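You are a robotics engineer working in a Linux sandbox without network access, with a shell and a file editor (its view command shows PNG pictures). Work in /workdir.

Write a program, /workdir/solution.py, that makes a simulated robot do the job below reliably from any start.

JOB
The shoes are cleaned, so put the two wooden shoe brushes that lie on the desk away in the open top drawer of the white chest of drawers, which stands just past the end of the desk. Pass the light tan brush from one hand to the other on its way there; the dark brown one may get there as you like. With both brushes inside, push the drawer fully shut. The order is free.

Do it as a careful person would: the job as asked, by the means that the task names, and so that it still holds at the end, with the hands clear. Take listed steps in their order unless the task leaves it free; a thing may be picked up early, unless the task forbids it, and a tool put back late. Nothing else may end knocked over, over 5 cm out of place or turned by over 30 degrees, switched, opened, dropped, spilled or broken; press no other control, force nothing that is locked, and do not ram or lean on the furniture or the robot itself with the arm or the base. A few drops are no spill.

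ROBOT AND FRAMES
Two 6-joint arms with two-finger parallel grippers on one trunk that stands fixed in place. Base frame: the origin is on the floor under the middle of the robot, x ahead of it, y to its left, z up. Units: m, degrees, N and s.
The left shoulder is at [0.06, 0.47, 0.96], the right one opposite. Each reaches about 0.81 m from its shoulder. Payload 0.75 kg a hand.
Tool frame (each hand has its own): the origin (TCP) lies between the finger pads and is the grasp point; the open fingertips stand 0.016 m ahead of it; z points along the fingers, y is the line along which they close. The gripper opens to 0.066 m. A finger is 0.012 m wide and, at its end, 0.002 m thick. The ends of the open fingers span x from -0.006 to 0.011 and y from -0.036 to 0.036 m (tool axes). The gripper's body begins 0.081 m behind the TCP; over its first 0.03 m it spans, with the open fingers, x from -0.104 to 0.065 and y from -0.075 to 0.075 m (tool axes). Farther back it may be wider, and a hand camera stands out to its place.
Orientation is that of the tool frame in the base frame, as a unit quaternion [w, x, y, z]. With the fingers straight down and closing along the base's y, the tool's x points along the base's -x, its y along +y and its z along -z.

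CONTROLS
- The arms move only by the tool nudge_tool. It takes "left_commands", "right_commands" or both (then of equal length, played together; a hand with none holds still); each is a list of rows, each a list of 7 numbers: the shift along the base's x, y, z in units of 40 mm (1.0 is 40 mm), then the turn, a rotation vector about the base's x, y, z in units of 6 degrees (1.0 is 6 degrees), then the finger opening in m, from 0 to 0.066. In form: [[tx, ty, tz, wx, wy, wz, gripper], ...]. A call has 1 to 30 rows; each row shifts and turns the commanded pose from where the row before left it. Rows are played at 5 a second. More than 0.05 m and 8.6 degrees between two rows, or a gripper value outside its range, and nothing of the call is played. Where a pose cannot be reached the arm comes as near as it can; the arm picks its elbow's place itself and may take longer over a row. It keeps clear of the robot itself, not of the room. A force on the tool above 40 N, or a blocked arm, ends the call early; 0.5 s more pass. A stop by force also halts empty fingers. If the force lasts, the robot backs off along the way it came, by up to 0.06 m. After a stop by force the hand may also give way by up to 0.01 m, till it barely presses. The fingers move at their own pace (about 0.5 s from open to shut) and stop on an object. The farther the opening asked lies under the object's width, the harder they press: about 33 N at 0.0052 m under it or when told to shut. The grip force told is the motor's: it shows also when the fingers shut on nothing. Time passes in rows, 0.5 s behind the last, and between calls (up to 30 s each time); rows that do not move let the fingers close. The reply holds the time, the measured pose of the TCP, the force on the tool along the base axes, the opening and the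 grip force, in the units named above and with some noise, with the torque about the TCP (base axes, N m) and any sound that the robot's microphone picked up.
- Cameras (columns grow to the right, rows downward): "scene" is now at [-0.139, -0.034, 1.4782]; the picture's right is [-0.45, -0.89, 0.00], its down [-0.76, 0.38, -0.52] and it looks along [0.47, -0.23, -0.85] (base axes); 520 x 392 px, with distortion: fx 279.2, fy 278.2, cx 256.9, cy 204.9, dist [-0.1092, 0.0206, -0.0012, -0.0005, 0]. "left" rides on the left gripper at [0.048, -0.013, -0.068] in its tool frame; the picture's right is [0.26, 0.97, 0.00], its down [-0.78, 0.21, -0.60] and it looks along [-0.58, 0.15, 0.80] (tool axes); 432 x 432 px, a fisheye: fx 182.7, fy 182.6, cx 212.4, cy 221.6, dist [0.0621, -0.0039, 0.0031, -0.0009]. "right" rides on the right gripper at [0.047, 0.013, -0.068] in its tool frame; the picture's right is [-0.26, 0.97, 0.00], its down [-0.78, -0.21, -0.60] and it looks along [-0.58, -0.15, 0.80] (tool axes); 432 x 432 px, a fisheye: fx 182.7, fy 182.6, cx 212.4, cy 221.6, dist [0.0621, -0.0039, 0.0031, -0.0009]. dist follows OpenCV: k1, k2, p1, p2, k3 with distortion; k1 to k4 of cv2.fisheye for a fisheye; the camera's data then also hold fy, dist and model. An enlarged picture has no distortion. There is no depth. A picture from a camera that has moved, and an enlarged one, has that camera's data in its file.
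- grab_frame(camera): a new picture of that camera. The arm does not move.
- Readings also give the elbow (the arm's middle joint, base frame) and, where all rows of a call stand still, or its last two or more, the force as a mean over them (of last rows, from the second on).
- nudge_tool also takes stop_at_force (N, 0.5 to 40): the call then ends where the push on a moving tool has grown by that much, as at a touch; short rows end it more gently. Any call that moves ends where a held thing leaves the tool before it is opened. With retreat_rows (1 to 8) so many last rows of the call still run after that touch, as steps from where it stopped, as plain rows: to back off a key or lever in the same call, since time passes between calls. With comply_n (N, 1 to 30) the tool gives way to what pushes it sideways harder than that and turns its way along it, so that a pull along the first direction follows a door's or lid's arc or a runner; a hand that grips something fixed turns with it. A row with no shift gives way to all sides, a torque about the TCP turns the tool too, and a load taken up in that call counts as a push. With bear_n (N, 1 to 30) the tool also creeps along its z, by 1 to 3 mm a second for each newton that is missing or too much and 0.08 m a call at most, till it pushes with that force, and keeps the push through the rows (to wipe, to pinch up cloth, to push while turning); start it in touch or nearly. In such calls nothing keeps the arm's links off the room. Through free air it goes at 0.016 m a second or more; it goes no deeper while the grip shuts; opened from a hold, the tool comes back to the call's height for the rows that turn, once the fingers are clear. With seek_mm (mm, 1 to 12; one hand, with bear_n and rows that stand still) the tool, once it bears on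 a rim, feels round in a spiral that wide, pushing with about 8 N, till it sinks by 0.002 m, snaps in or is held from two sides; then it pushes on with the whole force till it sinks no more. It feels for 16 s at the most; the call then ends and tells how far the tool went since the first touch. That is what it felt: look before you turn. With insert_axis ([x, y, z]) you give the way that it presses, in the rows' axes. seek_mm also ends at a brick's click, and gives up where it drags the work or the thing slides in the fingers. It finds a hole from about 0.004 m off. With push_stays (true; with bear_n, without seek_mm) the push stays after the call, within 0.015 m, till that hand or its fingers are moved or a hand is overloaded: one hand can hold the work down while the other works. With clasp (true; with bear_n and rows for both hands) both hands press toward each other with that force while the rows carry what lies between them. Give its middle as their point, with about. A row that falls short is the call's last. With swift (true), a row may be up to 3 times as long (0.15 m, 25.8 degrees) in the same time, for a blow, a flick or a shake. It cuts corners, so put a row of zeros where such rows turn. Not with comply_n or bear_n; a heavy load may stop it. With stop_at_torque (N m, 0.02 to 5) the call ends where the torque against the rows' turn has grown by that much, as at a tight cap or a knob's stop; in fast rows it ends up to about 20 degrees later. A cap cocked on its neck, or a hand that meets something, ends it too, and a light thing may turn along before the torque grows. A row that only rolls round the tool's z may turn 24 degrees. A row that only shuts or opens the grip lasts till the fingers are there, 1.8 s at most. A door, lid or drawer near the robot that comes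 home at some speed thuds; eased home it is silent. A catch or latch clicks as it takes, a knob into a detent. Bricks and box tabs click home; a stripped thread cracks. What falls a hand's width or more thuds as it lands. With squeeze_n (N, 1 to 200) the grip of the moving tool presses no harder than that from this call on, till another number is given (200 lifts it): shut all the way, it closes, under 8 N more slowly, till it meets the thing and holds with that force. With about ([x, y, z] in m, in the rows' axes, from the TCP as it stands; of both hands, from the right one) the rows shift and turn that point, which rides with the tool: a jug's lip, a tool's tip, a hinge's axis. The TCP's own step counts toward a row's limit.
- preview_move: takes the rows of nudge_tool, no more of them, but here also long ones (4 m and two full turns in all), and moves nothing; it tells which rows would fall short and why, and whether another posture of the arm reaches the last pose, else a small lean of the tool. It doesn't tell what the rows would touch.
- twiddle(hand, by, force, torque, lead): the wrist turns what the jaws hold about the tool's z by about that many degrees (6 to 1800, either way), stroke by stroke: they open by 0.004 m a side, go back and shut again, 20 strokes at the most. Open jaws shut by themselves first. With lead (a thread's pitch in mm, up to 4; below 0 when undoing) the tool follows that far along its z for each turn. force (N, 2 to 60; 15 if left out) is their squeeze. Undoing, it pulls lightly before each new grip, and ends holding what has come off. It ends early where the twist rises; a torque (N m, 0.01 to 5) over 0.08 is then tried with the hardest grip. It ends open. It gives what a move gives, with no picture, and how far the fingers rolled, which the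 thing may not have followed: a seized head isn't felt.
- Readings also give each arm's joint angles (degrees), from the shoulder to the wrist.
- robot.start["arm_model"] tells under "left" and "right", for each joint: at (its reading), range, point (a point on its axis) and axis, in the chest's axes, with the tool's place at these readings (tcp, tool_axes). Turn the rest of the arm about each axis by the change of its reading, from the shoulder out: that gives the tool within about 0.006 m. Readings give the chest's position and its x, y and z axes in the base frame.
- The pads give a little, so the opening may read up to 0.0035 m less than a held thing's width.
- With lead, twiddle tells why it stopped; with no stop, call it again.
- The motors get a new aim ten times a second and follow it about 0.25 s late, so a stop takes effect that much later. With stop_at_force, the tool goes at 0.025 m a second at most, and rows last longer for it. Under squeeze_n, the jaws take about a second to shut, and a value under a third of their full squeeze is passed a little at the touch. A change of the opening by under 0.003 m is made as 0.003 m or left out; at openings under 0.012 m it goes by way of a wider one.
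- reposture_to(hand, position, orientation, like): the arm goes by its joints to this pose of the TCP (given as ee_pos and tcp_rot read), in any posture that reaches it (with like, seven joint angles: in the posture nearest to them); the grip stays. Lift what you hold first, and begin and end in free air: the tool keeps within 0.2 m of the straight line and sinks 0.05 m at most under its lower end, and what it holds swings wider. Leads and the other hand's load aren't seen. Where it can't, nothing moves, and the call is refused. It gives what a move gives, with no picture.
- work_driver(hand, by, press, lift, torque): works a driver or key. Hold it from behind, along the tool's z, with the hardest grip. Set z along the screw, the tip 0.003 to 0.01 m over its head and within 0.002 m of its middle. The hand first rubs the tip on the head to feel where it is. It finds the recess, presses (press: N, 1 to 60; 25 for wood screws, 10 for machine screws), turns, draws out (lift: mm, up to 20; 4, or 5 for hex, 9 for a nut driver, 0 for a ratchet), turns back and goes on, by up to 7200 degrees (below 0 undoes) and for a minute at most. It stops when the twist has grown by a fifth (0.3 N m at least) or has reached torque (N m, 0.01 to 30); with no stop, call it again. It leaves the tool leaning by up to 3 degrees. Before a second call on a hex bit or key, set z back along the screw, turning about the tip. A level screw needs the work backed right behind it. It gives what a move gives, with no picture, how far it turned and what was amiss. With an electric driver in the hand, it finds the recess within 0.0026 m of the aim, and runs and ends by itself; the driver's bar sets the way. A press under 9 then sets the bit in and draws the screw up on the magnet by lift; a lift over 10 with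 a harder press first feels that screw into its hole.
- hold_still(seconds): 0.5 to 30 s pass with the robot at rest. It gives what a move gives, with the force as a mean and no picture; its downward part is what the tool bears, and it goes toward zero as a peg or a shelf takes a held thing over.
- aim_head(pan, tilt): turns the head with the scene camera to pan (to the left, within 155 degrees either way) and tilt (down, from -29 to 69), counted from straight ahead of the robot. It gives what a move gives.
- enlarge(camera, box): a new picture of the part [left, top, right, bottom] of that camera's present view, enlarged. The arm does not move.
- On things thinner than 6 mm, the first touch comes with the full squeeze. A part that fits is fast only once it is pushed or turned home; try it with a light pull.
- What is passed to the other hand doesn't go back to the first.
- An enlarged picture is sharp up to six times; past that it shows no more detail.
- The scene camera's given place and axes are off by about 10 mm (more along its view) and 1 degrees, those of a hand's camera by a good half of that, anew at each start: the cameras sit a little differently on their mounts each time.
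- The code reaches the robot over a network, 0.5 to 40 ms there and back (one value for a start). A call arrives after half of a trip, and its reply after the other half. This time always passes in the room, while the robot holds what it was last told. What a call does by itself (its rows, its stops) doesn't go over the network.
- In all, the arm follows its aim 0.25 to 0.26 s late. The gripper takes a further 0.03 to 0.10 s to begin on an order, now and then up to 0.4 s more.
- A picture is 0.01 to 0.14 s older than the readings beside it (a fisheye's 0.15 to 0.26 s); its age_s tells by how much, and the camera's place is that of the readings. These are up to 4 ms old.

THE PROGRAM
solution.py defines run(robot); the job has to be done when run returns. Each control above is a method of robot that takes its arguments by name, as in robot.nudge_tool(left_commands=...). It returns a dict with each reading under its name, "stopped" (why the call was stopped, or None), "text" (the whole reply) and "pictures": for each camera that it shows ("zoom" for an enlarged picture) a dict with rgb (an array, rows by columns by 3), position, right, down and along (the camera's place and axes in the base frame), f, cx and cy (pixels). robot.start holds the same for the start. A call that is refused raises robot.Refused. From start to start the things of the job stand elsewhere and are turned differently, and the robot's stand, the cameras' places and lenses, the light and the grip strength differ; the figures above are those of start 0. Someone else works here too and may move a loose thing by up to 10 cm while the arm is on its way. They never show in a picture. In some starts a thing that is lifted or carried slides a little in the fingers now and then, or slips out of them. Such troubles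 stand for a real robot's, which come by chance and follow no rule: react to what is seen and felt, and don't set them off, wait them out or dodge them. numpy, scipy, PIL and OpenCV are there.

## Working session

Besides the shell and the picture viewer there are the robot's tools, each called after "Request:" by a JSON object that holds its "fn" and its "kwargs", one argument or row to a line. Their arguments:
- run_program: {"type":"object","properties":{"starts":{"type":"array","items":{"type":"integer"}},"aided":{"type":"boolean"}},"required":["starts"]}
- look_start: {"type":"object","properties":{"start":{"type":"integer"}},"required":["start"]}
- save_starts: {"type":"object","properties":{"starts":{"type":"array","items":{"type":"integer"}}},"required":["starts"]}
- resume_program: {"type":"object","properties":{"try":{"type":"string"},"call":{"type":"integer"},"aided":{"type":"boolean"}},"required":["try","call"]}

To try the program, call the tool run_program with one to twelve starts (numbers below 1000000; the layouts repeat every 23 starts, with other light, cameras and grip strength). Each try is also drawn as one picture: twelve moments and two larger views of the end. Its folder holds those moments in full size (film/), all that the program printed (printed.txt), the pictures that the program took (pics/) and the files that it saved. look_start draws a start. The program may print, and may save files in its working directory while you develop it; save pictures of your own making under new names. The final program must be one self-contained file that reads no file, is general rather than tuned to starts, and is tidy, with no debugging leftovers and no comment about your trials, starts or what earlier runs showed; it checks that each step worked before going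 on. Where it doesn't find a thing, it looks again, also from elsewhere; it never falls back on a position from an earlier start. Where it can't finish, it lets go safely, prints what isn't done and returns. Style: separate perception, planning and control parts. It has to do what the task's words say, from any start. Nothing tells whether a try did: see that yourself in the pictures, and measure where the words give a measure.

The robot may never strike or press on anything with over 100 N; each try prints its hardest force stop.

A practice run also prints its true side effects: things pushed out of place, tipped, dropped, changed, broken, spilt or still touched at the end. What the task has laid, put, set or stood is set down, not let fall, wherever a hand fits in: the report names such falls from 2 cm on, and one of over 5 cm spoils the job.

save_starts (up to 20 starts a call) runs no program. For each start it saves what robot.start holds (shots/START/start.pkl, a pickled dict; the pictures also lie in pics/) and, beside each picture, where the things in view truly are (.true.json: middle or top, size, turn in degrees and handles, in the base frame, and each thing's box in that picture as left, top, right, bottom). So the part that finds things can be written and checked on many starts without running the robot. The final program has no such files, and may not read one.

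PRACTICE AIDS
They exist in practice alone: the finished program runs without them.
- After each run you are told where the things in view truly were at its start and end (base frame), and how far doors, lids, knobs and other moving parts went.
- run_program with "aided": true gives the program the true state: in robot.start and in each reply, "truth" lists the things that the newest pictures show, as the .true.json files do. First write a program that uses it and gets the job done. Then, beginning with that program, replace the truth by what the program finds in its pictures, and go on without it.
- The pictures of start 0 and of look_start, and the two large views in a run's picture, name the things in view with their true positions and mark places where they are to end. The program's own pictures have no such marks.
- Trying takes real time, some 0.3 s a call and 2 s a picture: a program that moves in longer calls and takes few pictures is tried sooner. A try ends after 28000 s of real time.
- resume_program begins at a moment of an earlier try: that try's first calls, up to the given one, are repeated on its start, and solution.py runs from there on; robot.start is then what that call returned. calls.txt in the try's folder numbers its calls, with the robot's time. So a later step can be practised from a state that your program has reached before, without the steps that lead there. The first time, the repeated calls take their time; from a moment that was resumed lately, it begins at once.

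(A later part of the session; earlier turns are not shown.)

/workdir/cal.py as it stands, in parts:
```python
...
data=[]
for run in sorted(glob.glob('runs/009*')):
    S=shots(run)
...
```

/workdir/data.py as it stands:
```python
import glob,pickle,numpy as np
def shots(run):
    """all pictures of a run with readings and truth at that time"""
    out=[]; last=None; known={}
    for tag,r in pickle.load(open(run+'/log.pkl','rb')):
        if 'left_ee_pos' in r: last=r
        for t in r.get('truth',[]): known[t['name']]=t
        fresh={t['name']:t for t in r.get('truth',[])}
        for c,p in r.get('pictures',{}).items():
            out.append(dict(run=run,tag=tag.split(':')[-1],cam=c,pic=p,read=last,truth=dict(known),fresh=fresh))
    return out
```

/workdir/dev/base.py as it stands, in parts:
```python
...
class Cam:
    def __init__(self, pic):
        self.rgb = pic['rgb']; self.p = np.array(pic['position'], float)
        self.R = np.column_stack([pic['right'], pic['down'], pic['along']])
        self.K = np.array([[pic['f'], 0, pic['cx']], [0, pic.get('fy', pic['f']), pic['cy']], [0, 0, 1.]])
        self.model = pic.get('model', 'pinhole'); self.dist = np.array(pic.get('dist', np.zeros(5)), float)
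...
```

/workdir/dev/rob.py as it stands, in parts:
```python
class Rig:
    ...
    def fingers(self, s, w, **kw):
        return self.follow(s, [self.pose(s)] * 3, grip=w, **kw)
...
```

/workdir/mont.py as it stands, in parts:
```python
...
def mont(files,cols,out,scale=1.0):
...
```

View /workdir/v/a.png

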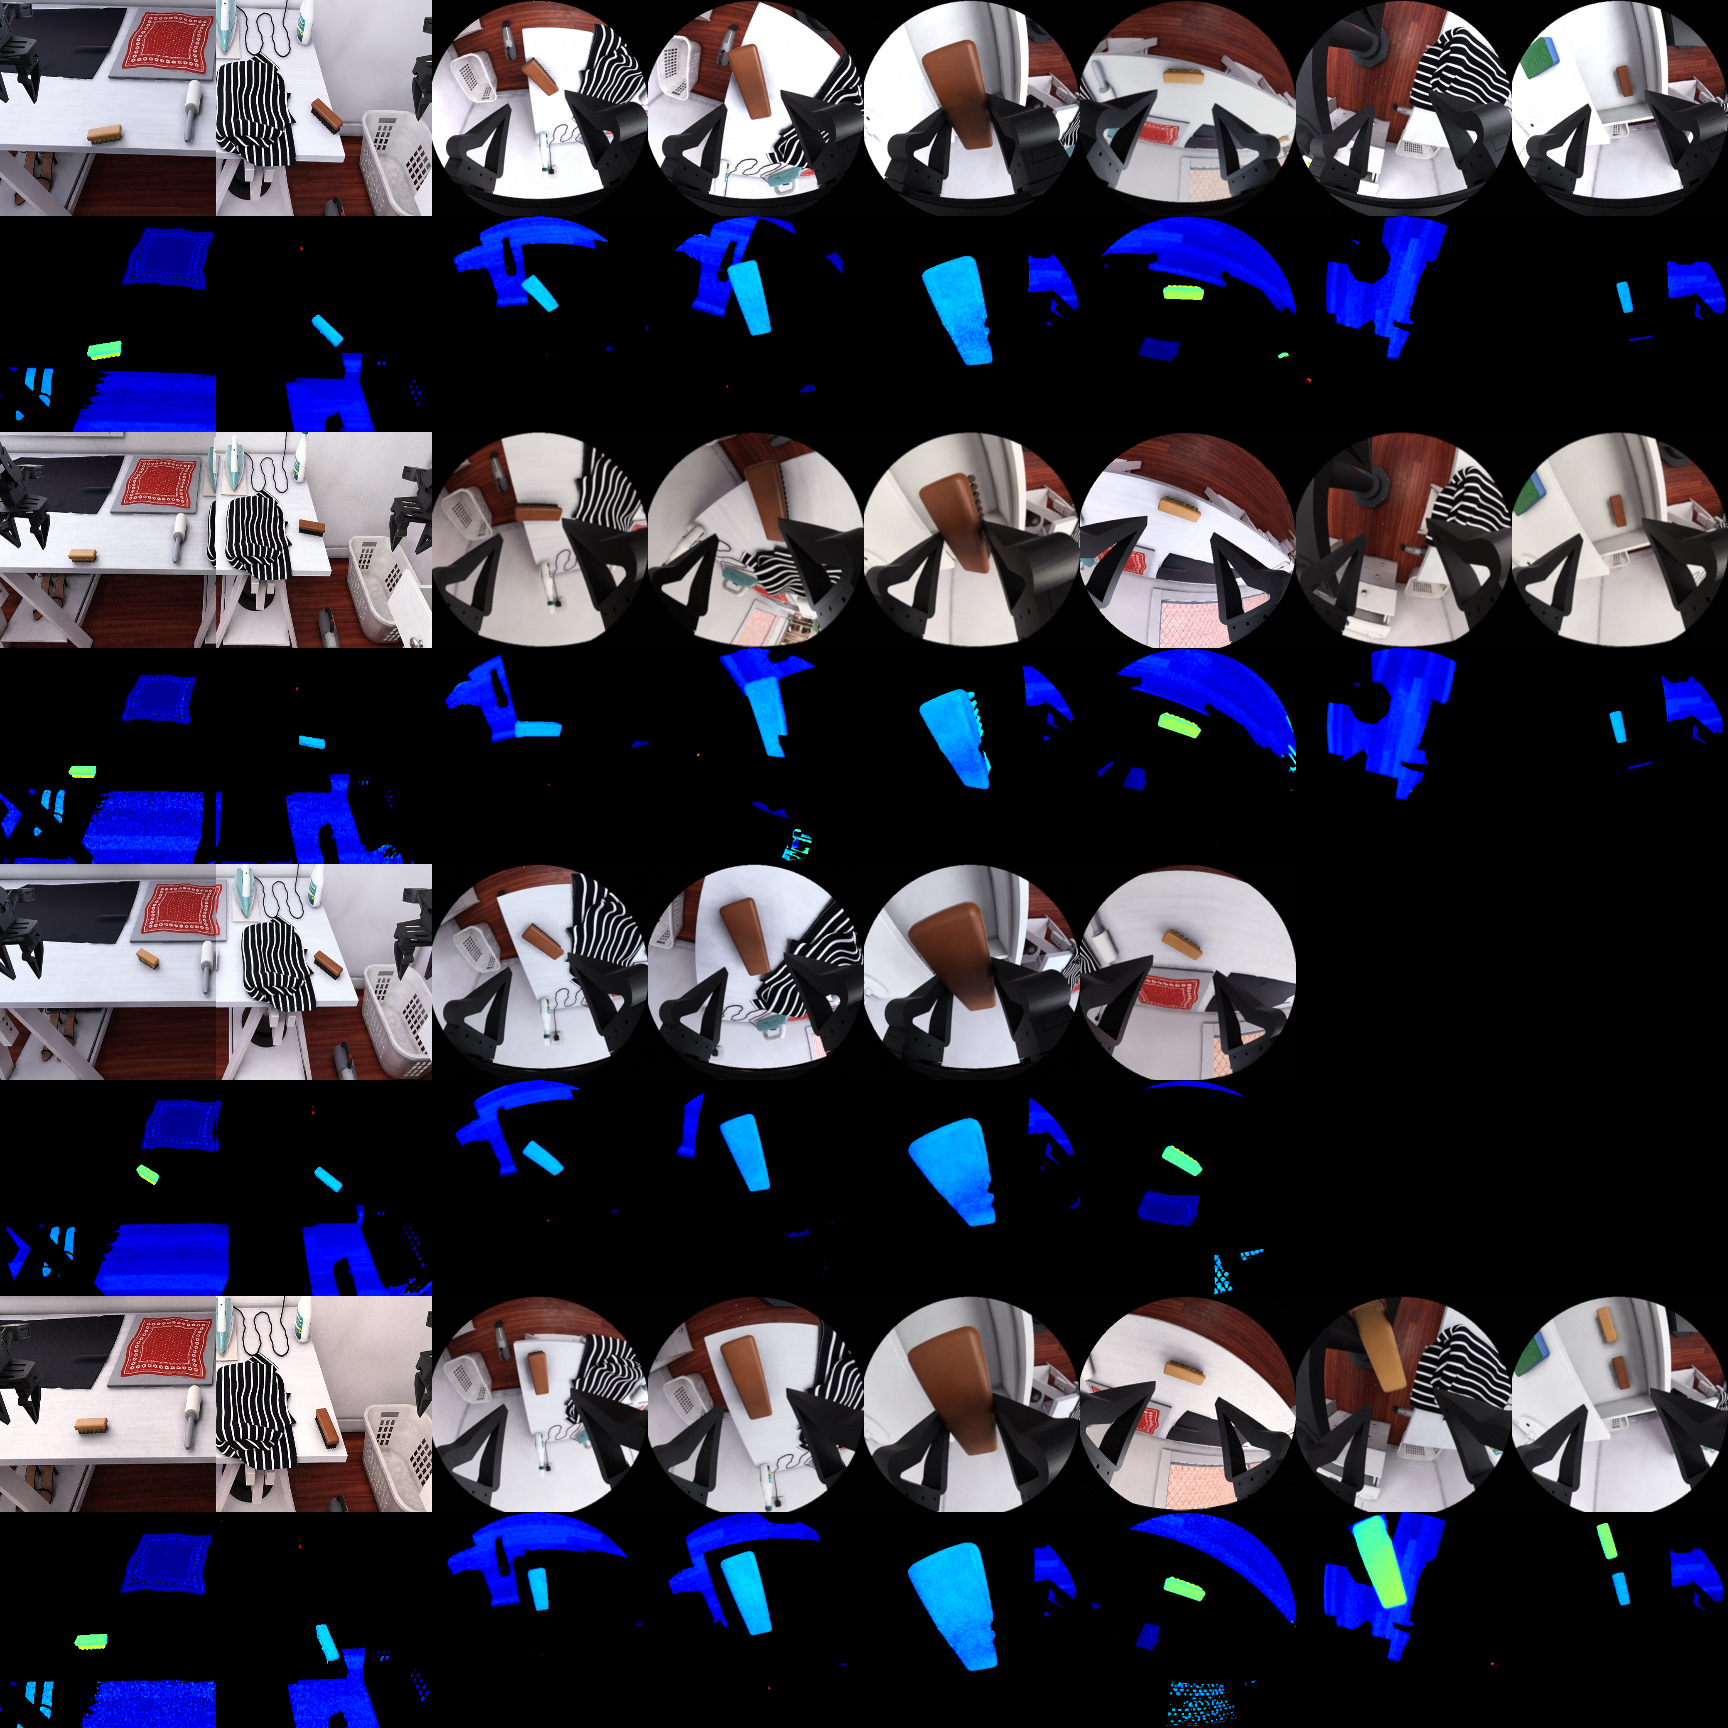

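View /workdir/v/b.png

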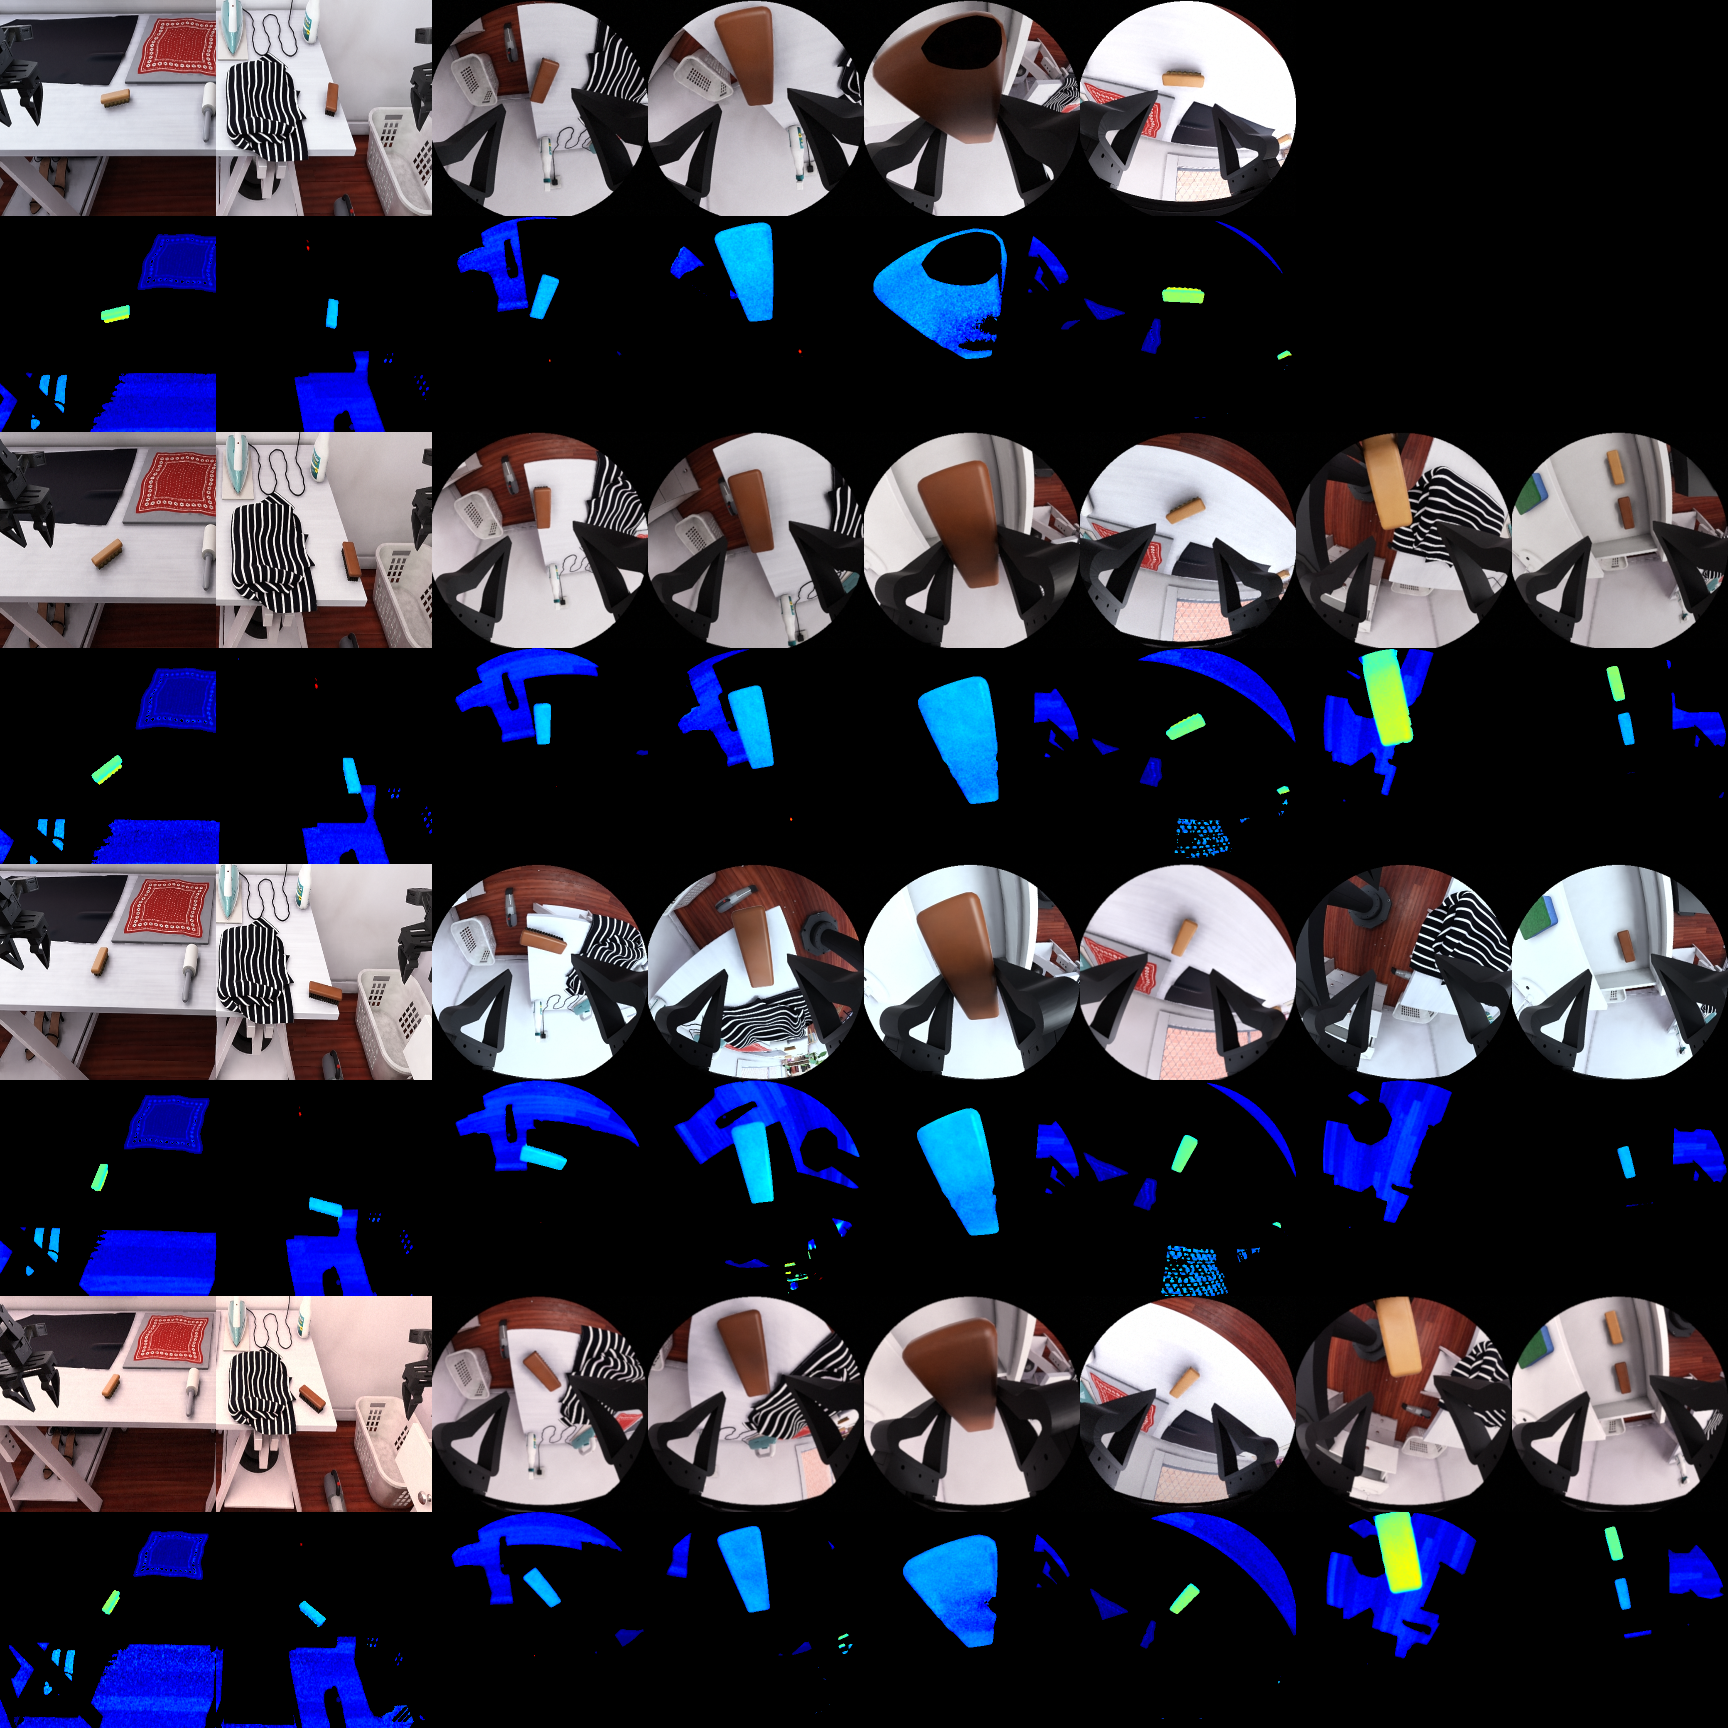

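```bash
cd /workdir && mkdir -p src && cat > src/p0_head.py <<'E'
"""Put two shoe brushes away in the open top drawer and push the drawer shut.

The file has four parts: geometry, perception, planning and control. Lengths
are in metres, angles in degrees, and all is in the base frame unless it says
otherwise.
"""
import itertools
from collections import namedtuple

import cv2
import numpy as np
from scipy.ndimage import map_coordinates
from scipy.optimize import least_squares
from scipy.spatial.transform import Rotation

# =============================================================================
# Geometry
# =============================================================================
X, Y, UP = np.eye(3)
FLAT = np.array([1.0, 1.0, 0.0])


def unit(v):
    v = np.asarray(v, float)
    return v / np.linalg.norm(v, axis=-1, keepdims=True)


def turn(vector):
    """Rotation matrix of a rotation vector in degrees."""
    return cv2.Rodrigues(np.radians(np.asarray(vector, float)))[0]


def turn_vector(matrix):
    return np.degrees(Rotation.from_matrix(matrix).as_rotvec())


def along(heading):
    return np.array([np.cos(np.radians(heading)), np.sin(np.radians(heading)), 0.0])


def heading_of(v):
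    return np.degrees(np.arctan2(v[1], v[0]))


def wrap(angle, period=360.0):
    return (angle + period / 2) % period - period / 2


class Pose(namedtuple("Pose", "p R")):
    """A place p and an orientation R."""

    def __matmul__(self, other):
        return Pose(self.p + self.R @ other.p, self.R @ other.R)

    def inverse(self):
        return Pose(-self.R.T @ self.p, self.R.T)

    def apply(self, points):
        return np.asarray(points) @ self.R.T + self.p

    def shifted(self, shift):
        return Pose(self.p + shift, self.R)

    def at_height(self, z):
        return self.shifted(UP * (z - self.p[2]))


def hand(heading, lean=0.0, roll=0.0):
    """Tool orientation with the fingers down and the camera looking along heading.

    lean swings the fingertips forward along heading, roll swings them to the left.
    """
    return turn(UP * heading) @ turn(X * roll) @ turn(Y * (180 - lean))

E
cat > src/p1_see.py <<'E'

# =============================================================================
# Perception
# =============================================================================
DESK_Z = 0.75

Brush = namedtuple("Brush", "name length width height block hue hue_range")
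DARK = Brush("dark brown brush", 0.120, 0.040, 0.036, 0.018, 0.30, (0.205, 0.42))
TAN = Brush("light tan brush", 0.110, 0.034, 0.033, 0.018, 0.53, (0.37, 0.80))
FLOOR_HUE = 0.13


class View:
    """One picture with its camera model."""

    def __init__(self, picture):
        self.rgb = picture["rgb"]
        axes = np.column_stack([picture["right"], picture["down"], picture["along"]])
        self.pose = Pose(np.array(picture["position"], float), Rotation.from_matrix(axes).as_matrix())
        self.f = np.array([picture["f"], picture.get("fy", picture["f"])], float)
        self.centre = np.array([picture["cx"], picture["cy"]], float)
        self.fisheye = picture.get("model") == "fisheye"
        self.dist = np.array(picture.get("dist", np.zeros(5)), float)
        self.colours = self._white_balanced()
        self.grey = self.colours.mean(axis=2)

    def _white_balanced(self):
        image = self.rgb.astype(np.float32)
        pixels = image[::3, ::3].reshape(-1, 3)
        high, low = pixels.max(axis=1), pixels.min(axis=1)
        white = pixels[(low > 100) & (high < 250) & (high - low < 0.25 * high)]
        if len(white) > 50:
            image /= np.median(white / white.mean(axis=1, keepdims=True), axis=0)
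        return image

    def _bent(self, angle):
        return angle * np.polyval([*self.dist[3::-1], 1.0], angle**2)

    def pixels_of(self, local):
        """Pixels of points given in the camera's own frame."""
        xy, depth = local[..., :2], local[..., 2:]
        if self.fisheye:
            radius = np.linalg.norm(xy, axis=-1, keepdims=True) + 1e-12
            return xy / radius * self._bent(np.arctan2(radius, depth)) * self.f + self.centre
        xy = xy / np.maximum(depth, 1e-6)
        r2 = np.minimum((xy**2).sum(axis=-1, keepdims=True), 2.5)
        return xy * (1 + self.dist[0] * r2 + self.dist[1] * r2**2) * self.f + self.centre

    def project(self, points):
        return self.pixels_of((np.asarray(points) - self.pose.p) @ self.pose.R)

    def rays(self, pixels):
        seen = (np.asarray(pixels, float) - self.centre) / self.f
        bent = np.linalg.norm(seen, axis=-1, keepdims=True) + 1e-12
        true = bent.copy()
        for _ in range(10):
            if self.fisheye:
                true *= bent / self._bent(true)
            else:
                true = bent / (1 + self.dist[0] * true**2 + self.dist[1] * true**4)
        angle = true if self.fisheye else np.arctan(true)
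        return np.concatenate([seen / bent * np.sin(angle), np.cos(angle)], axis=-1) @ self.pose.R.T

    def on_level(self, pixels, z):
        """Where the pixels' rays meet the height z (far off for rays that don't)."""
        rays = self.rays(pixels)
        return self.pose.p + rays * (z - self.pose.p[2]) / np.minimum(rays[..., 2:], -0.02)

    def shows(self, pixels, margin=2):
        size = np.array(self.grey.shape[::-1])
        inside = ((pixels >= margin) & (pixels < size - 1 - margin)).all(axis=-1)
        if self.fisheye:
            inside &= np.linalg.norm(pixels - self.centre, axis=-1) < 208 - margin
        return inside


def sample(image, pixels):
    return map_coordinates(image, [pixels[..., 1], pixels[..., 0]], order=1, mode="nearest")


def dots_along(segments, spacing):
    """Points on line segments, with each point's direction and segment number."""
    points, directions, numbers = [], [], []
    for number, (a, b) in enumerate(segments):
        a, b = np.array(a, float), np.array(b, float)
        count = max(3, int(np.linalg.norm(b - a) / spacing))
        points += [a + (b - a) * (k + 0.5) / count for k in range(count)]
        directions += [unit(b - a)] * count
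        numbers += [number] * count
    return np.array(points), np.array(directions), np.array(numbers)


def edge_normals(project, points, directions):
    """Pixels of edge points, and unit normals that point to the edges' left in the picture."""
    pixels = project(points)
    tangent = unit(project(points + directions * 1e-4) - pixels + 1e-12)
    return pixels, np.stack([tangent[..., 1], -tangent[..., 0]], axis=-1)


def strongest_steps(image, pixels, normals, reach):
    """Along each normal, the pixel where the image rises most steeply, and by how much."""
    offsets = np.arange(-reach, reach + 0.01, 0.25)
    probes = pixels[:, None] + normals[:, None] * offsets[:, None]
    rise = sample(image, probes + normals[:, None]) - sample(image, probes - normals[:, None])
    return pixels + normals * offsets[rise.argmax(axis=1), None], rise.max(axis=1)


# ---- the hand cameras' true places ------------------------------------------

def finger_outline():
    """Edges of the open fingers in the tool frame, each with the finger on its right."""
    edges = np.array([[(0.0124, 0.0430, -0.0045), (0.0083, 0.0358, 0.0140)],
                      [(0.0072, 0.0330, 0.0160), (-0.0011, 0.0330, 0.0160)],
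                      [(-0.0031, 0.0333, 0.0120), (-0.0176, 0.0369, -0.0310)]])
    return dots_along([*(edges * [1, -1, 1]), *edges[:, ::-1]], 0.0025)[:2]


def mount_error(view, mount, brightest):
    """How far a hand camera sits from its given mount (tool frame), judged by the fingers.

    brightest is the pixelwise maximum of pictures taken with open fingers.
    """
    points, directions = finger_outline()

    def project(p):
        return view.pixels_of((p - mount.p) @ mount.R)

    _, normals = edge_normals(project, points, directions)
    bright = cv2.GaussianBlur(np.clip((brightest - 70) / 60, 0, 1), (0, 0), 1.5)
    shifts = np.array(list(itertools.product(np.arange(-0.0175, 0.018, 0.0025), repeat=3)))
    pixels = project(points - shifts[:, None])
    contrast = sample(bright, pixels + 3 * normals) - sample(bright, pixels - 3 * normals)
    shift = shifts[contrast.mean(axis=1).argmax()]
    for reach in (5, 3):
        pixels, normals = edge_normals(project, points - shift, directions)
        found, rise = strongest_steps(brightest, pixels, normals, reach)
        clear = rise > 20
        shift = least_squares(
            lambda s: np.append(((project(points - s) - found) * normals).sum(axis=1) * clear, s / 0.005),
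            shift, loss="soft_l1", f_scale=0.7, x_scale=0.001).x
    return shift


# ---- brushes ----------------------------------------------------------------
# A brush's frame lies in its middle, x along it and z from the bristles to the back.

def brush_shape(brush):
    """Points round the rounded wooden block, and round the whole brush."""
    radius = 0.005
    signs = np.array(list(itertools.product((-1, 1), repeat=3)))
    ball = unit([d for d in itertools.product((0, 0.5, 1), repeat=3) if max(d) == 1]) * radius
    half = np.array([brush.length, brush.width, brush.block]) / 2 - radius
    block = (signs[:, None] * (half + ball)).reshape(-1, 3) + UP * (brush.height - brush.block) / 2
    tufts = signs[::2] * [brush.length / 2 - 0.003, brush.width / 2 - 0.002, brush.height / 2]
    return block, np.vstack([block, tufts])


def outside_by(rays, points):
    """The angle by which each ray passes outside the outline of points (negative: inside)."""
    points = unit(points)
    middle = unit(points.mean(axis=0))
    right = unit(np.cross(middle, np.eye(3)[np.abs(middle).argmin()]))
    flat = points @ np.column_stack([right, np.cross(middle, right)]) / np.maximum(points @ middle, 0.02)[:, None]
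    corners = points[cv2.convexHull((flat * 1000).astype(np.float32), returnPoints=False)[:, 0]]
    normals = unit(np.cross(corners, np.roll(corners, 1, axis=0)) + 1e-15)
    return (rays @ normals.T).max(axis=1)


class Patch:
    """A connected patch of wood colour in a view."""

    def __init__(self, view, mask):
        self.view, self.mask = view, mask
        self.pixels = np.argwhere(mask)[:, ::-1].astype(float)
        contour = max(cv2.findContours(mask, cv2.RETR_EXTERNAL, cv2.CHAIN_APPROX_NONE)[0], key=len)[:, 0]
        tangent = unit(np.roll(contour, -3, axis=0) - np.roll(contour, 3, axis=0) + 1e-9)
        every = max(1, len(contour) // 120)
        outward = np.column_stack([-tangent[:, 1], tangent[:, 0]])[::every]
        rim = contour[::every] + 0.5 * outward
        self.rim = view.rays(rim)
        beyond = rim + 4 * outward
        self.rim_is_free = view.shows(beyond) & ~is_black(view, beyond)


def is_black(view, pixels):
    """Whether pixels show something black, such as a finger, that may hide a brush."""
    red, _, blue = (sample(view.colours[..., c], pixels) for c in range(3))
    return (red < 95) & (red - blue < 22)


def wood_patches(view, brush):
    red, green, blue = cv2.split(cv2.GaussianBlur(view.colours, (0, 0), 0.9))
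    chroma = red - blue
    hue = (green - blue) / np.maximum(chroma, 1)
    wood = np.clip(np.minimum(chroma, (green - blue - FLOOR_HUE * chroma) / (brush.hue - FLOOR_HUE)), 0, None)
    nearby = cv2.dilate(cv2.blur(wood, (3, 3)), np.ones((7, 7), np.uint8))
    mask = (wood > np.maximum(0.45 * nearby, 12)) & (chroma > 0.16 * red) & (hue < 0.9)
    mask = cv2.morphologyEx(mask.astype(np.uint8), cv2.MORPH_OPEN, np.ones((3, 3), np.uint8))
    count, labels, stats, _ = cv2.connectedComponentsWithStats(mask, connectivity=4)
    patches = []
    for label in 1 + np.argsort(-stats[1:, cv2.CC_STAT_AREA])[:12]:
        part = labels == label
        if part.sum() >= 40 and brush.hue_range[0] < np.median(hue[part]) < brush.hue_range[1] \
                and np.percentile(chroma[part] / np.maximum(red[part], 1), 75) > 0.33:
            patches.append(Patch(view, part.astype(np.uint8)))
    return patches


Sighting = namedtuple("Sighting", "pose cost quality")


def fit_brush(patch, brush, guess, axes, shift_spread, turn_spread):
    """The pose near guess whose outline matches the patch.

    The spreads tell how far the pose may differ from guess along and about axes.
    """
    view = patch.view
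    block, whole = brush_shape(brush)
    spread = np.concatenate([shift_spread, turn_spread])
    scale = np.minimum(spread, [0.01] * 3 + [10] * 3)

    def pose_at(x):
        x = x * scale
        return Pose(guess.p + axes @ x[:3], turn(axes @ x[3:]) @ guess.R)

    def misses(x):
        pose = pose_at(x).shifted(-view.pose.p)
        inside = np.minimum(outside_by(patch.rim, pose.apply(block)), 0)
        outside = np.maximum(outside_by(patch.rim, pose.apply(whole)), 0)
        return (outside + inside * np.where(patch.rim_is_free, 1.0, 0.1)) * view.f[0]

    def residuals(x, tolerance):
        miss = misses(x)
        robust = np.sign(miss) * np.sqrt(np.log1p((miss / tolerance) ** 2))
        return np.append(robust * np.sqrt(40 / len(miss)), x * scale / spread)

    x = np.zeros(6)
    for tolerance in (8.0, 1.5):
        result = least_squares(residuals, x, args=(tolerance,), diff_step=None, max_nfev=20, ftol=1e-3, xtol=1e-3)
        x = result.x
    pose = pose_at(x)
    return Sighting(pose, result.cost, (np.abs(misses(x)) < 2.5).mean() * covered(patch, brush, pose))


def covered(patch, brush, pose):
    """The share of the block's outline that shows wood, or is hidden."""
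    grid = np.array(list(itertools.product(np.linspace(-0.44, 0.44, 12), (-0.3, 0, 0.3), (0,))))
    core = grid * [brush.length, brush.width, 0] + UP * (brush.height - brush.block) / 2
    pixels = patch.view.project(pose.apply(core))
    wood = sample(patch.mask.astype(np.float32), pixels) > 0.5
    hidden = ~wood & (~patch.view.shows(pixels) | is_black(patch.view, pixels))
    return wood.sum() / max((~hidden).sum(), 10)


def find_lying(view, brush, level, rolls=(0,), height_spread=0.008):
    """Sightings of the brush lying on a surface at the height level, the best first."""
    sightings = []
    for patch in wood_patches(view, brush):
        spots = view.on_level(patch.pixels[::3], level + 0.75 * brush.height)
        middle = np.median(spots, axis=0)
        _, sizes, axes = np.linalg.svd(spots - middle, full_matrices=False)
        extent = sizes[0] * np.sqrt(12 / len(spots))
        if not 0.3 < extent / brush.length < 2.2:
            continue
        middle = (np.percentile(spots @ axes.T, 2, axis=0) + np.percentile(spots @ axes.T, 98, axis=0)) / 2 @ axes
        for roll in rolls:
            guess = Pose(middle, turn(UP * heading_of(axes[0])) @ turn(X * roll)).at_height(level + brush.height / 2)
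            sighting = fit_brush(patch, brush, guess, np.eye(3), (1, 1, height_spread), (3, 3, 360))
            if sighting.quality > 0.55:
                sightings.append(sighting._replace(cost=sighting.cost + (3 if roll else 0)))
    return sorted(sightings, key=lambda s: s.cost)
E
cat > ev.py <<'E'
import sys,glob,pickle,time
exec(open('src/p0_head.py').read()+open('src/p1_see.py').read())
from data import shots; from mont import mont
def tool_pose(rd,side):
    q=rd[side+'_tcp_rot']; return Pose(np.array(rd[side+'_ee_pos'],float),Rotation.from_quat([*q[1:],q[0]]).as_matrix())
def load(run):
    S=shots(run)
    for s in S: s['view']=View(s['pic'])
    for side in ('left','right'):
        P=[s for s in S if s['cam']==side and s['read'][side+'_opening']>0.0655]
        if not P: continue
        T=tool_pose(P[0]['read'],side); d=mount_error(P[0]['view'],T.inverse()@P[0]['view'].pose,np.max([s['view'].grey for s in P],axis=0))
        for s in S:
            if s['cam']==side: s['tool']=tool_pose(s['read'],side); s['view'].pose=s['view'].pose.shifted(s['tool'].R@d); s['d']=d
    return S
def draw(view,brush,pose,im=None,col=(0,255,0)):
    if im is None: im=view.rgb[...,::-1].copy()
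    for pts,c in zip(brush_shape(brush)[::-1],((255,0,255),col)):
        P=pose.apply(pts)-view.pose.p; U=unit(P); m=unit(U.mean(0)); r=unit(np.cross(m,np.eye(3)[np.abs(m).argmin()]))
        fl=U@np.column_stack([r,np.cross(m,r)])/np.maximum(U@m,0.02)[:,None]; h=cv2.convexHull((fl*1000).astype(np.float32),returnPoints=False)[:,0]
        L=np.concatenate([np.linspace(P[a],P[b],8) for a,b in zip(h,np.roll(h,-1))])+view.pose.p
        cv2.polylines(im,[np.round(view.project(L)*16).astype(np.int32)],True,c,1,cv2.LINE_AA,4)
    return im
NAME={'horse':(DARK,'horsehair buffing brush'),'crepe':(TAN,'crepe suede brush')}
E
cat > t.py <<'E'
from ev import *
ims=[]
for run in sorted(glob.glob('runs/009*')):
    S=load(run); k=0
    for s in S:
        tag=s['tag']
        if tag=='desk' and s['cam']=='zoom': key=['crepe','horse'][k]; k+=1
        elif tag.split('_')[0] in('survey','look','hover'): key=tag.split('_')[1]
        else: continue
        b,n=NAME[key]; t=s['truth'][n]; t0=time.time(); F=find_lying(s['view'],b,DESK_Z); dt=time.time()-t0
        im=s['view'].rgb[...,::-1].copy()
        for f in F: draw(s['view'],b,f.pose,im)
        cv2.putText(im,run[9:]+tag,(2,12),0,0.45,(0,255,0),1); ims.append(im[:392,:432])
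        if not F: print(run[9:],tag,key,'NONE'); continue
        f=F[0]; print(run[9:],tag,key,len(F),((f.pose.p-t['centre'])*1000).round(1),round(wrap(heading_of(f.pose.R[:,0])-t['yaw'],180),1),'tilt',round(np.degrees(np.arccos(f.pose.R[2,2])),1),'cost %.1f q %.2f t %.2f'%(f.cost,f.quality,dt))
mont(ims[:20],5,'v/a.png',0.9); mont(ims[20:40],5,'v/b.png',0.9)
E
python3 t.py
```

```text
start0 desk crepe 1 [30.   7.5  0.3] -2.2 tilt 0.4 cost 0.8 q 1.00 t 0.04
start0 desk horse 1 [  8.6 -12.9  -3.5] -2.9 tilt 1.4 cost 2.1 q 0.99 t 0.03
start0 survey_horse horse 1 [  2.5   1.3 -10.8] -0.9 tilt 0.6 cost 2.6 q 1.00 t 0.03
start0 hover_horse horse 1 [-0.5  0.8 -5.2] -0.6 tilt 1.7 cost 3.1 q 1.00 t 0.03
start0 survey_crepe crepe 1 [ 4.  -1.8 -4.2] 1.3 tilt 0.4 cost 1.6 q 1.00 t 0.04
start0 look_crepe crepe 1 [ 1.8 -2.7 -2.9] 0.4 tilt 1.5 cost 1.4 q 1.00 t 0.04
start0 hover_crepe crepe 1 [ 5.4 -3.2  0.8] 0.8 tilt 1.4 cost 0.6 q 1.00 t 0.03
start12 desk crepe 1 [-0.7 11.9 -1.9] -3.4 tilt 1.9 cost 1.2 q 1.00 t 0.05
start12 desk horse 1 [-8.8 12.6 -6.3] 1.3 tilt 1.3 cost 3.4 q 0.99 t 0.04
start12 survey_horse horse 1 [  1.2  -6.4 -11.1] 4.5 tilt 0.9 cost 3.9 q 0.98 t 0.04
start12 hover_horse horse 1 [ 3.8  0.4 -6.5] 4.4 tilt 1.1 cost 3.9 q 1.00 t 0.04
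start12 survey_crepe crepe 4 [-1.390e+02  7.276e+02  4.000e-01] 7.4 tilt 0.0 cost 0.2 q 1.00 t 0.14
start12 look_crepe crepe 1 [-1.8 -2.9 -5. ] 1.3 tilt 2.3 cost 1.5 q 1.00 t 0.05
start12 hover_crepe crepe 1 [-10.5   2.6 -12.6] 2.1 tilt 3.2 cost 2.8 q 1.00 t 0.22
start14 desk crepe 1 [ 5.8 12.3 -1.7] -1.4 tilt 1.7 cost 1.2 q 1.00 t 0.03
start14 desk horse 1 [12.2  8.5 -4.7] -3.1 tilt 2.6 cost 2.3 q 0.99 t 0.03
start14 survey_horse horse 1 [  8.5   4.3 -12.4] -0.1 tilt 1.7 cost 3.6 q 1.00 t 0.03
start14 hover_horse horse 1 [ 3.4  2.1 -4.8] 0.3 tilt 2.8 cost 2.8 q 1.00 t 0.04
start14 survey_crepe crepe 1 [ 6.2 -0.7 -3.6] 0.0 tilt 0.6 cost 1.4 q 1.00 t 0.04
start14 look_crepe crepe 1 [ 8.8 -0.6 -1.5] -1.2 tilt 0.1 cost 0.6 q 1.00 t 0.04
start14 hover_crepe crepe 1 [ 5.2 -4.9  1.4] -1.0 tilt 1.3 cost 0.8 q 1.00 t 0.04
start16 desk crepe 1 [-21.  -11.3  -3. ] -2.5 tilt 2.6 cost 1.6 q 1.00 t 0.03
start16 desk horse 1 [ -6.7 -12.5  -3.1] -1.5 tilt 1.9 cost 1.4 q 1.00 t 0.04
start16 survey_horse horse 1 [  4.9  -5.4 -17.7] 0.6 tilt 0.9 cost 4.2 q 1.00 t 0.04
start16 hover_horse horse 1 [-0.1 -3.7 -5.9] 0.8 tilt 1.0 cost 3.3 q 1.00 t 0.04
start16 survey_crepe crepe 1 [ 0.5  1.2 -4.8] -0.4 tilt 0.5 cost 1.5 q 1.00 t 0.03
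start16 look_crepe crepe 1 [-1.7  2.2 -1.3] 0.0 tilt 0.9 cost 0.9 q 1.00 t 0.05
start16 hover_crepe crepe 1 [-0.9  4.5  1.2] 0.3 tilt 0.7 cost 0.9 q 1.00 t 0.04
start19 desk crepe 1 [-32.8 -19.8  -5.1] -4.0 tilt 2.8 cost 3.4 q 0.98 t 0.03
start19 desk horse 1 [-21.   -6.3  -9.7] -1.8 tilt 3.6 cost 8.9 q 1.00 t 0.05
start19 survey_horse horse 1 [18.3  1.   1.3] -5.6 tilt 1.8 cost 1.2 q 1.00 t 0.04
start19 look_horse horse 1 [14.1 -3.8  1.1] -5.3 tilt 2.9 cost 2.3 q 1.00 t 0.03
start19 hover_horse horse 1 [5.8 5.  0.9] -4.3 tilt 3.4 cost 4.6 q 0.98 t 0.06
start19 survey_crepe crepe 1 [ 0.9 -1.3 -3. ] 0.2 tilt 0.4 cost 1.1 q 1.00 t 0.04
start29 desk crepe 1 [ 24.8 -21.6  -4.2] 3.2 tilt 1.7 cost 1.9 q 1.00 t 0.04
start29 desk horse 1 [ 17.4 -23.5  -2.9] -3.2 tilt 1.3 cost 1.9 q 1.00 t 0.04
start29 survey_horse horse 1 [  2.    0.1 -12.9] -1.8 tilt 0.8 cost 2.7 q 1.00 t 0.04
start29 hover_horse horse 1 [-0.7 -0.7 -4.4] -1.9 tilt 0.3 cost 1.3 q 1.00 t 0.03
start29 survey_crepe crepe 1 [ 1.3  3.4 -6.1] 1.7 tilt 1.1 cost 1.6 q 1.00 t 0.04
start29 look_crepe crepe 1 [-1.2  0.2 -3.5] 1.0 tilt 1.5 cost 1.2 q 1.00 t 0.03
start29 hover_crepe crepe 1 [-0.3 -5.9 -5.2] 0.8 tilt 1.1 cost 0.9 q 1.00 t 0.04
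start29 look_crepe crepe 1 [-2.6  0.4 -3.9] 1.7 tilt 1.7 cost 1.2 q 1.00 t 0.03
start29 hover_crepe crepe 1 [-1.8 -6.6 -5.6] -0.1 tilt 1.5 cost 1.0 q 1.00 t 0.04
start32 desk crepe 1 [42.8 -0.9 -1. ] 1.7 tilt 0.5 cost 1.2 q 1.00 t 0.03
start32 desk horse 1 [18.7 -1.8 -6.6] 0.0 tilt 1.5 cost 2.2 q 1.00 t 0.04
start32 survey_horse horse 1 [-4.2  2.8 -3.4] -5.0 tilt 0.8 cost 1.5 q 1.00 t 0.04
start32 hover_horse horse 1 [-158.4  379.    -3.7] 7.2 tilt 1.3 cost 2.5 q 0.80 t 0.14
start32 survey_crepe crepe 1 [ -7.3  -1.1 -15.9] -1.6 tilt 3.3 cost 4.0 q 1.00 t 0.04
start32 look_crepe crepe 1 [-2.2  1.7 -4.4] -4.3 tilt 1.3 cost 2.0 q 1.00 t 0.04
start32 hover_crepe crepe 1 [  9.6 -15.1 -13.2] -6.2 tilt 2.0 cost 3.5 q 1.00 t 0.04
start32 look_crepe crepe 1 [-5.7 -3.8 -8.3] -1.7 tilt 3.1 cost 2.3 q 1.00 t 0.03
start32 hover_crepe crepe 1 [  5.5 -23.6  -8.2] -4.7 tilt 2.5 cost 1.6 q 1.00 t 0.04
start8 desk crepe 1 [ -3.5 -36.7  -2.4] 3.2 tilt 2.7 cost 2.0 q 1.00 t 0.04
start8 desk horse 1 [-14.3 -18.4  -5.3] -5.1 tilt 3.9 cost 3.9 q 0.97 t 0.04
start8 survey_horse horse 1 [ 12.9   4.3 -14.5] -2.8 tilt 1.7 cost 4.9 q 1.00 t 0.04
start8 look_horse horse 1 [  9.6   2.7 -11.4] -2.4 tilt 3.5 cost 4.3 q 1.00 t 0.04
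start8 hover_horse horse 1 [ 1.8  3.5 -4. ] -2.8 tilt 2.0 cost 3.0 q 1.00 t 0.04
start8 survey_crepe crepe 1 [  9.6   9.5 -10.8] -4.5 tilt 0.6 cost 2.0 q 1.00 t 0.04
start8 look_crepe crepe 1 [10.2 -1.4 -8.7] -5.0 tilt 0.9 cost 1.7 q 1.00 t 0.04
start8 hover_crepe crepe 1 [ 1.4 -8.5 -8.1] -5.2 tilt 1.6 cost 1.6 q 1.00 t 0.04
```

View /workdir/v/a.png

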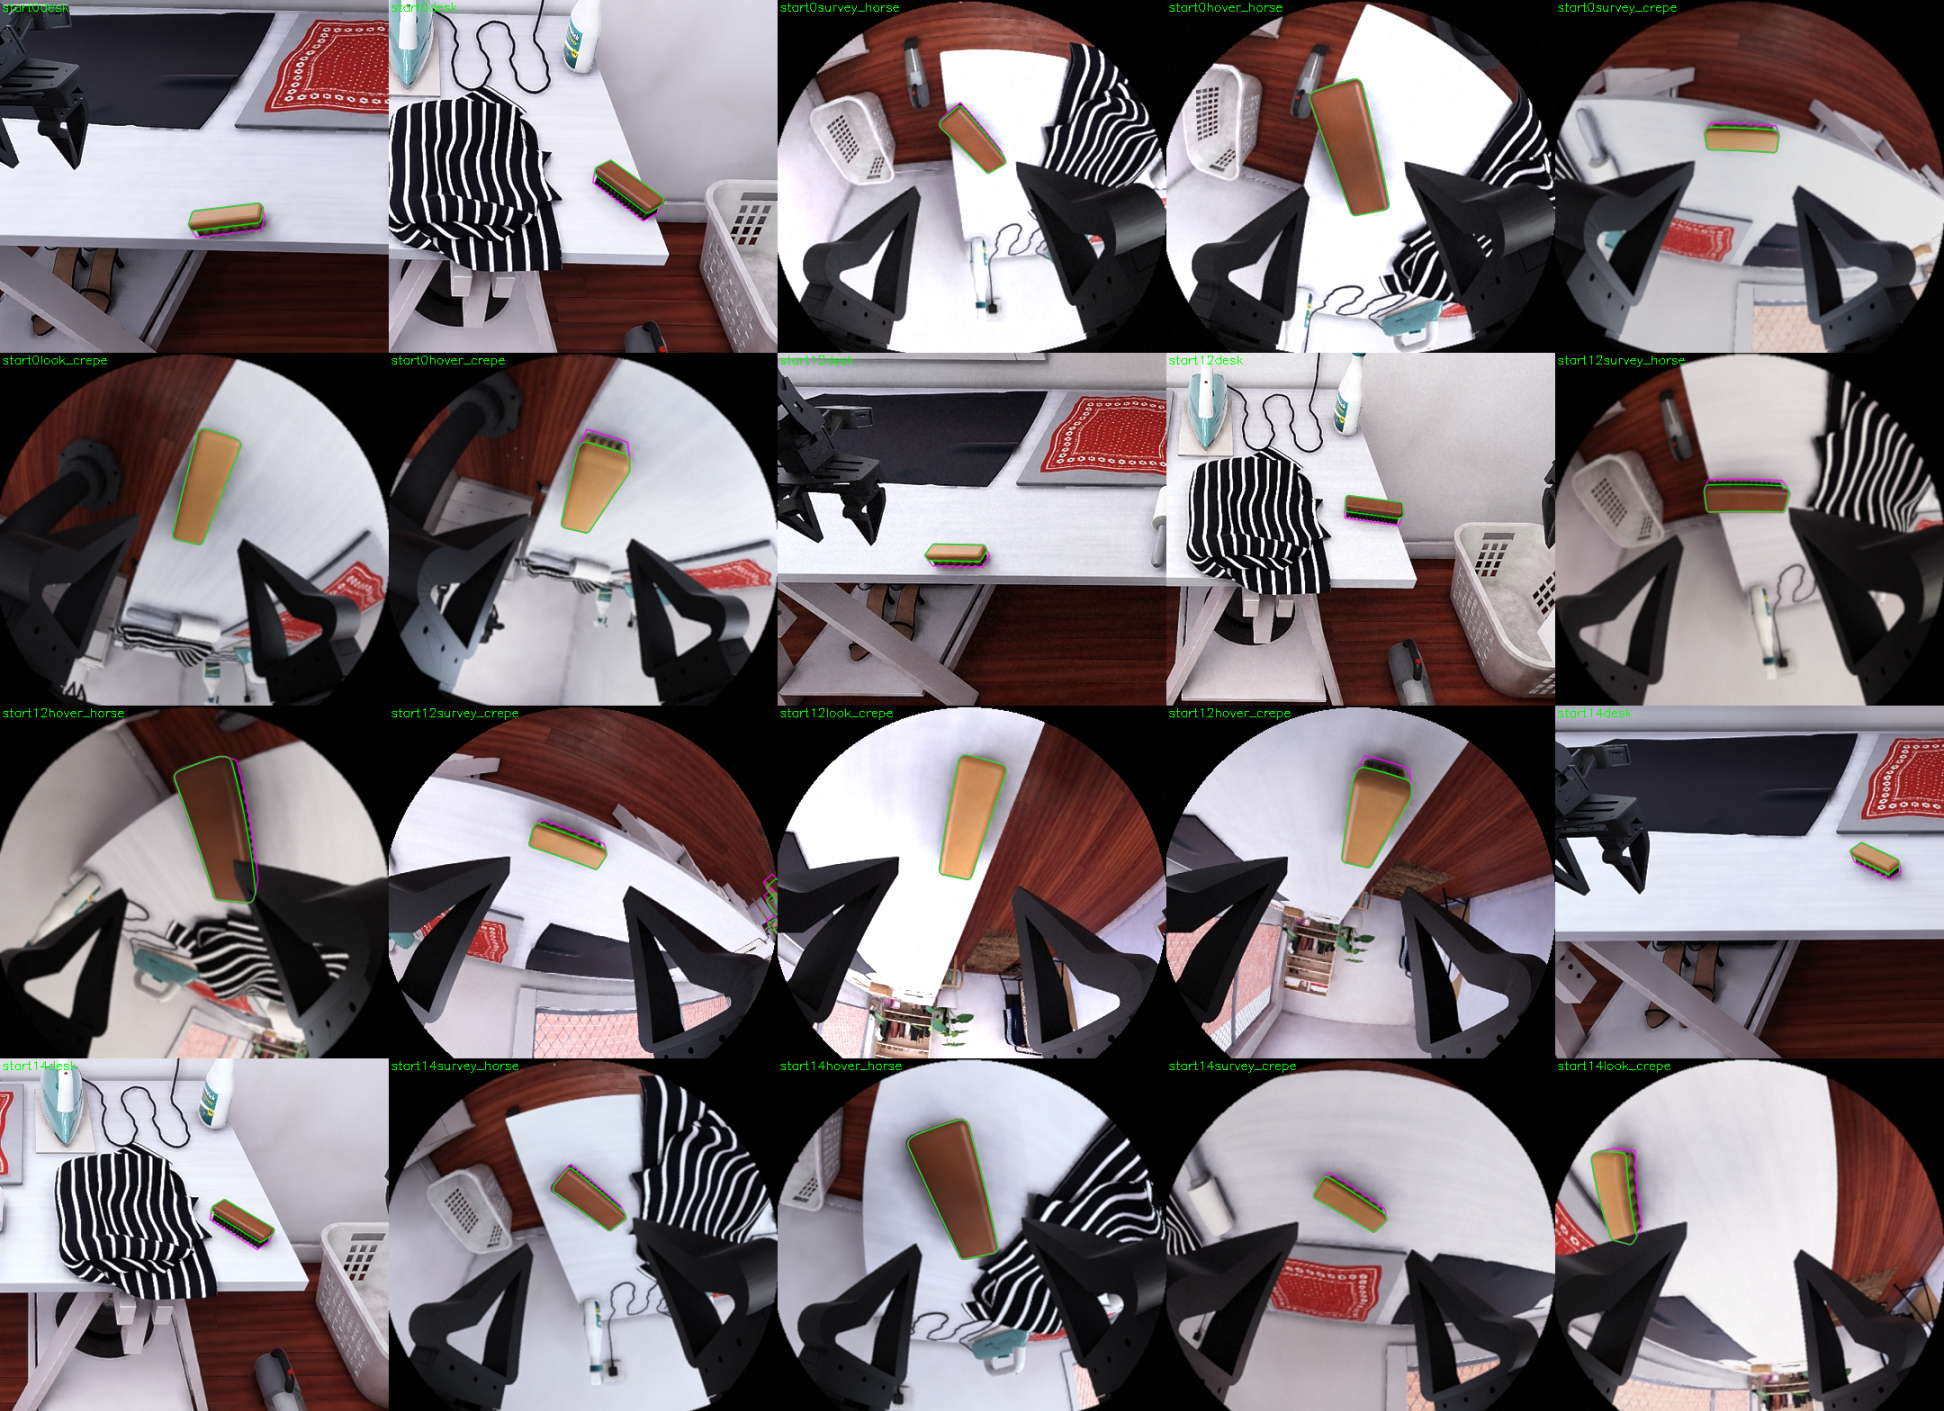

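```bash
cd /workdir && cat > t.py <<'E'
from ev import *
ims=[]
for run,tags in (('runs/009_start14',('desk',)),('runs/009_start29',('desk',)),('runs/009_start12',('above_horse','hover_horse')),('runs/009_start32',('desk',))):
    for s in shots(run):
        if s['tag'] in tags and s['cam']!='scene':
            v=View(s['pic'])
            if s['cam']=='zoom':
                for b in (DARK,TAN):
                    F=find_lying(v,b,DESK_Z)
                    if F and F[0].cost<5:
                        u=v.project(F[0].pose.p).astype(int); ims.append(cv2.resize(v.rgb[u[1]-50:u[1]+50,u[0]-60:u[0]+60,::-1],(480,400),interpolation=cv2.INTER_CUBIC))
            else: ims.append(v.rgb[:400,:,::-1])
mont(ims,4,'v/b.png')
E
python3 t.py
```

```text
(no output)
```

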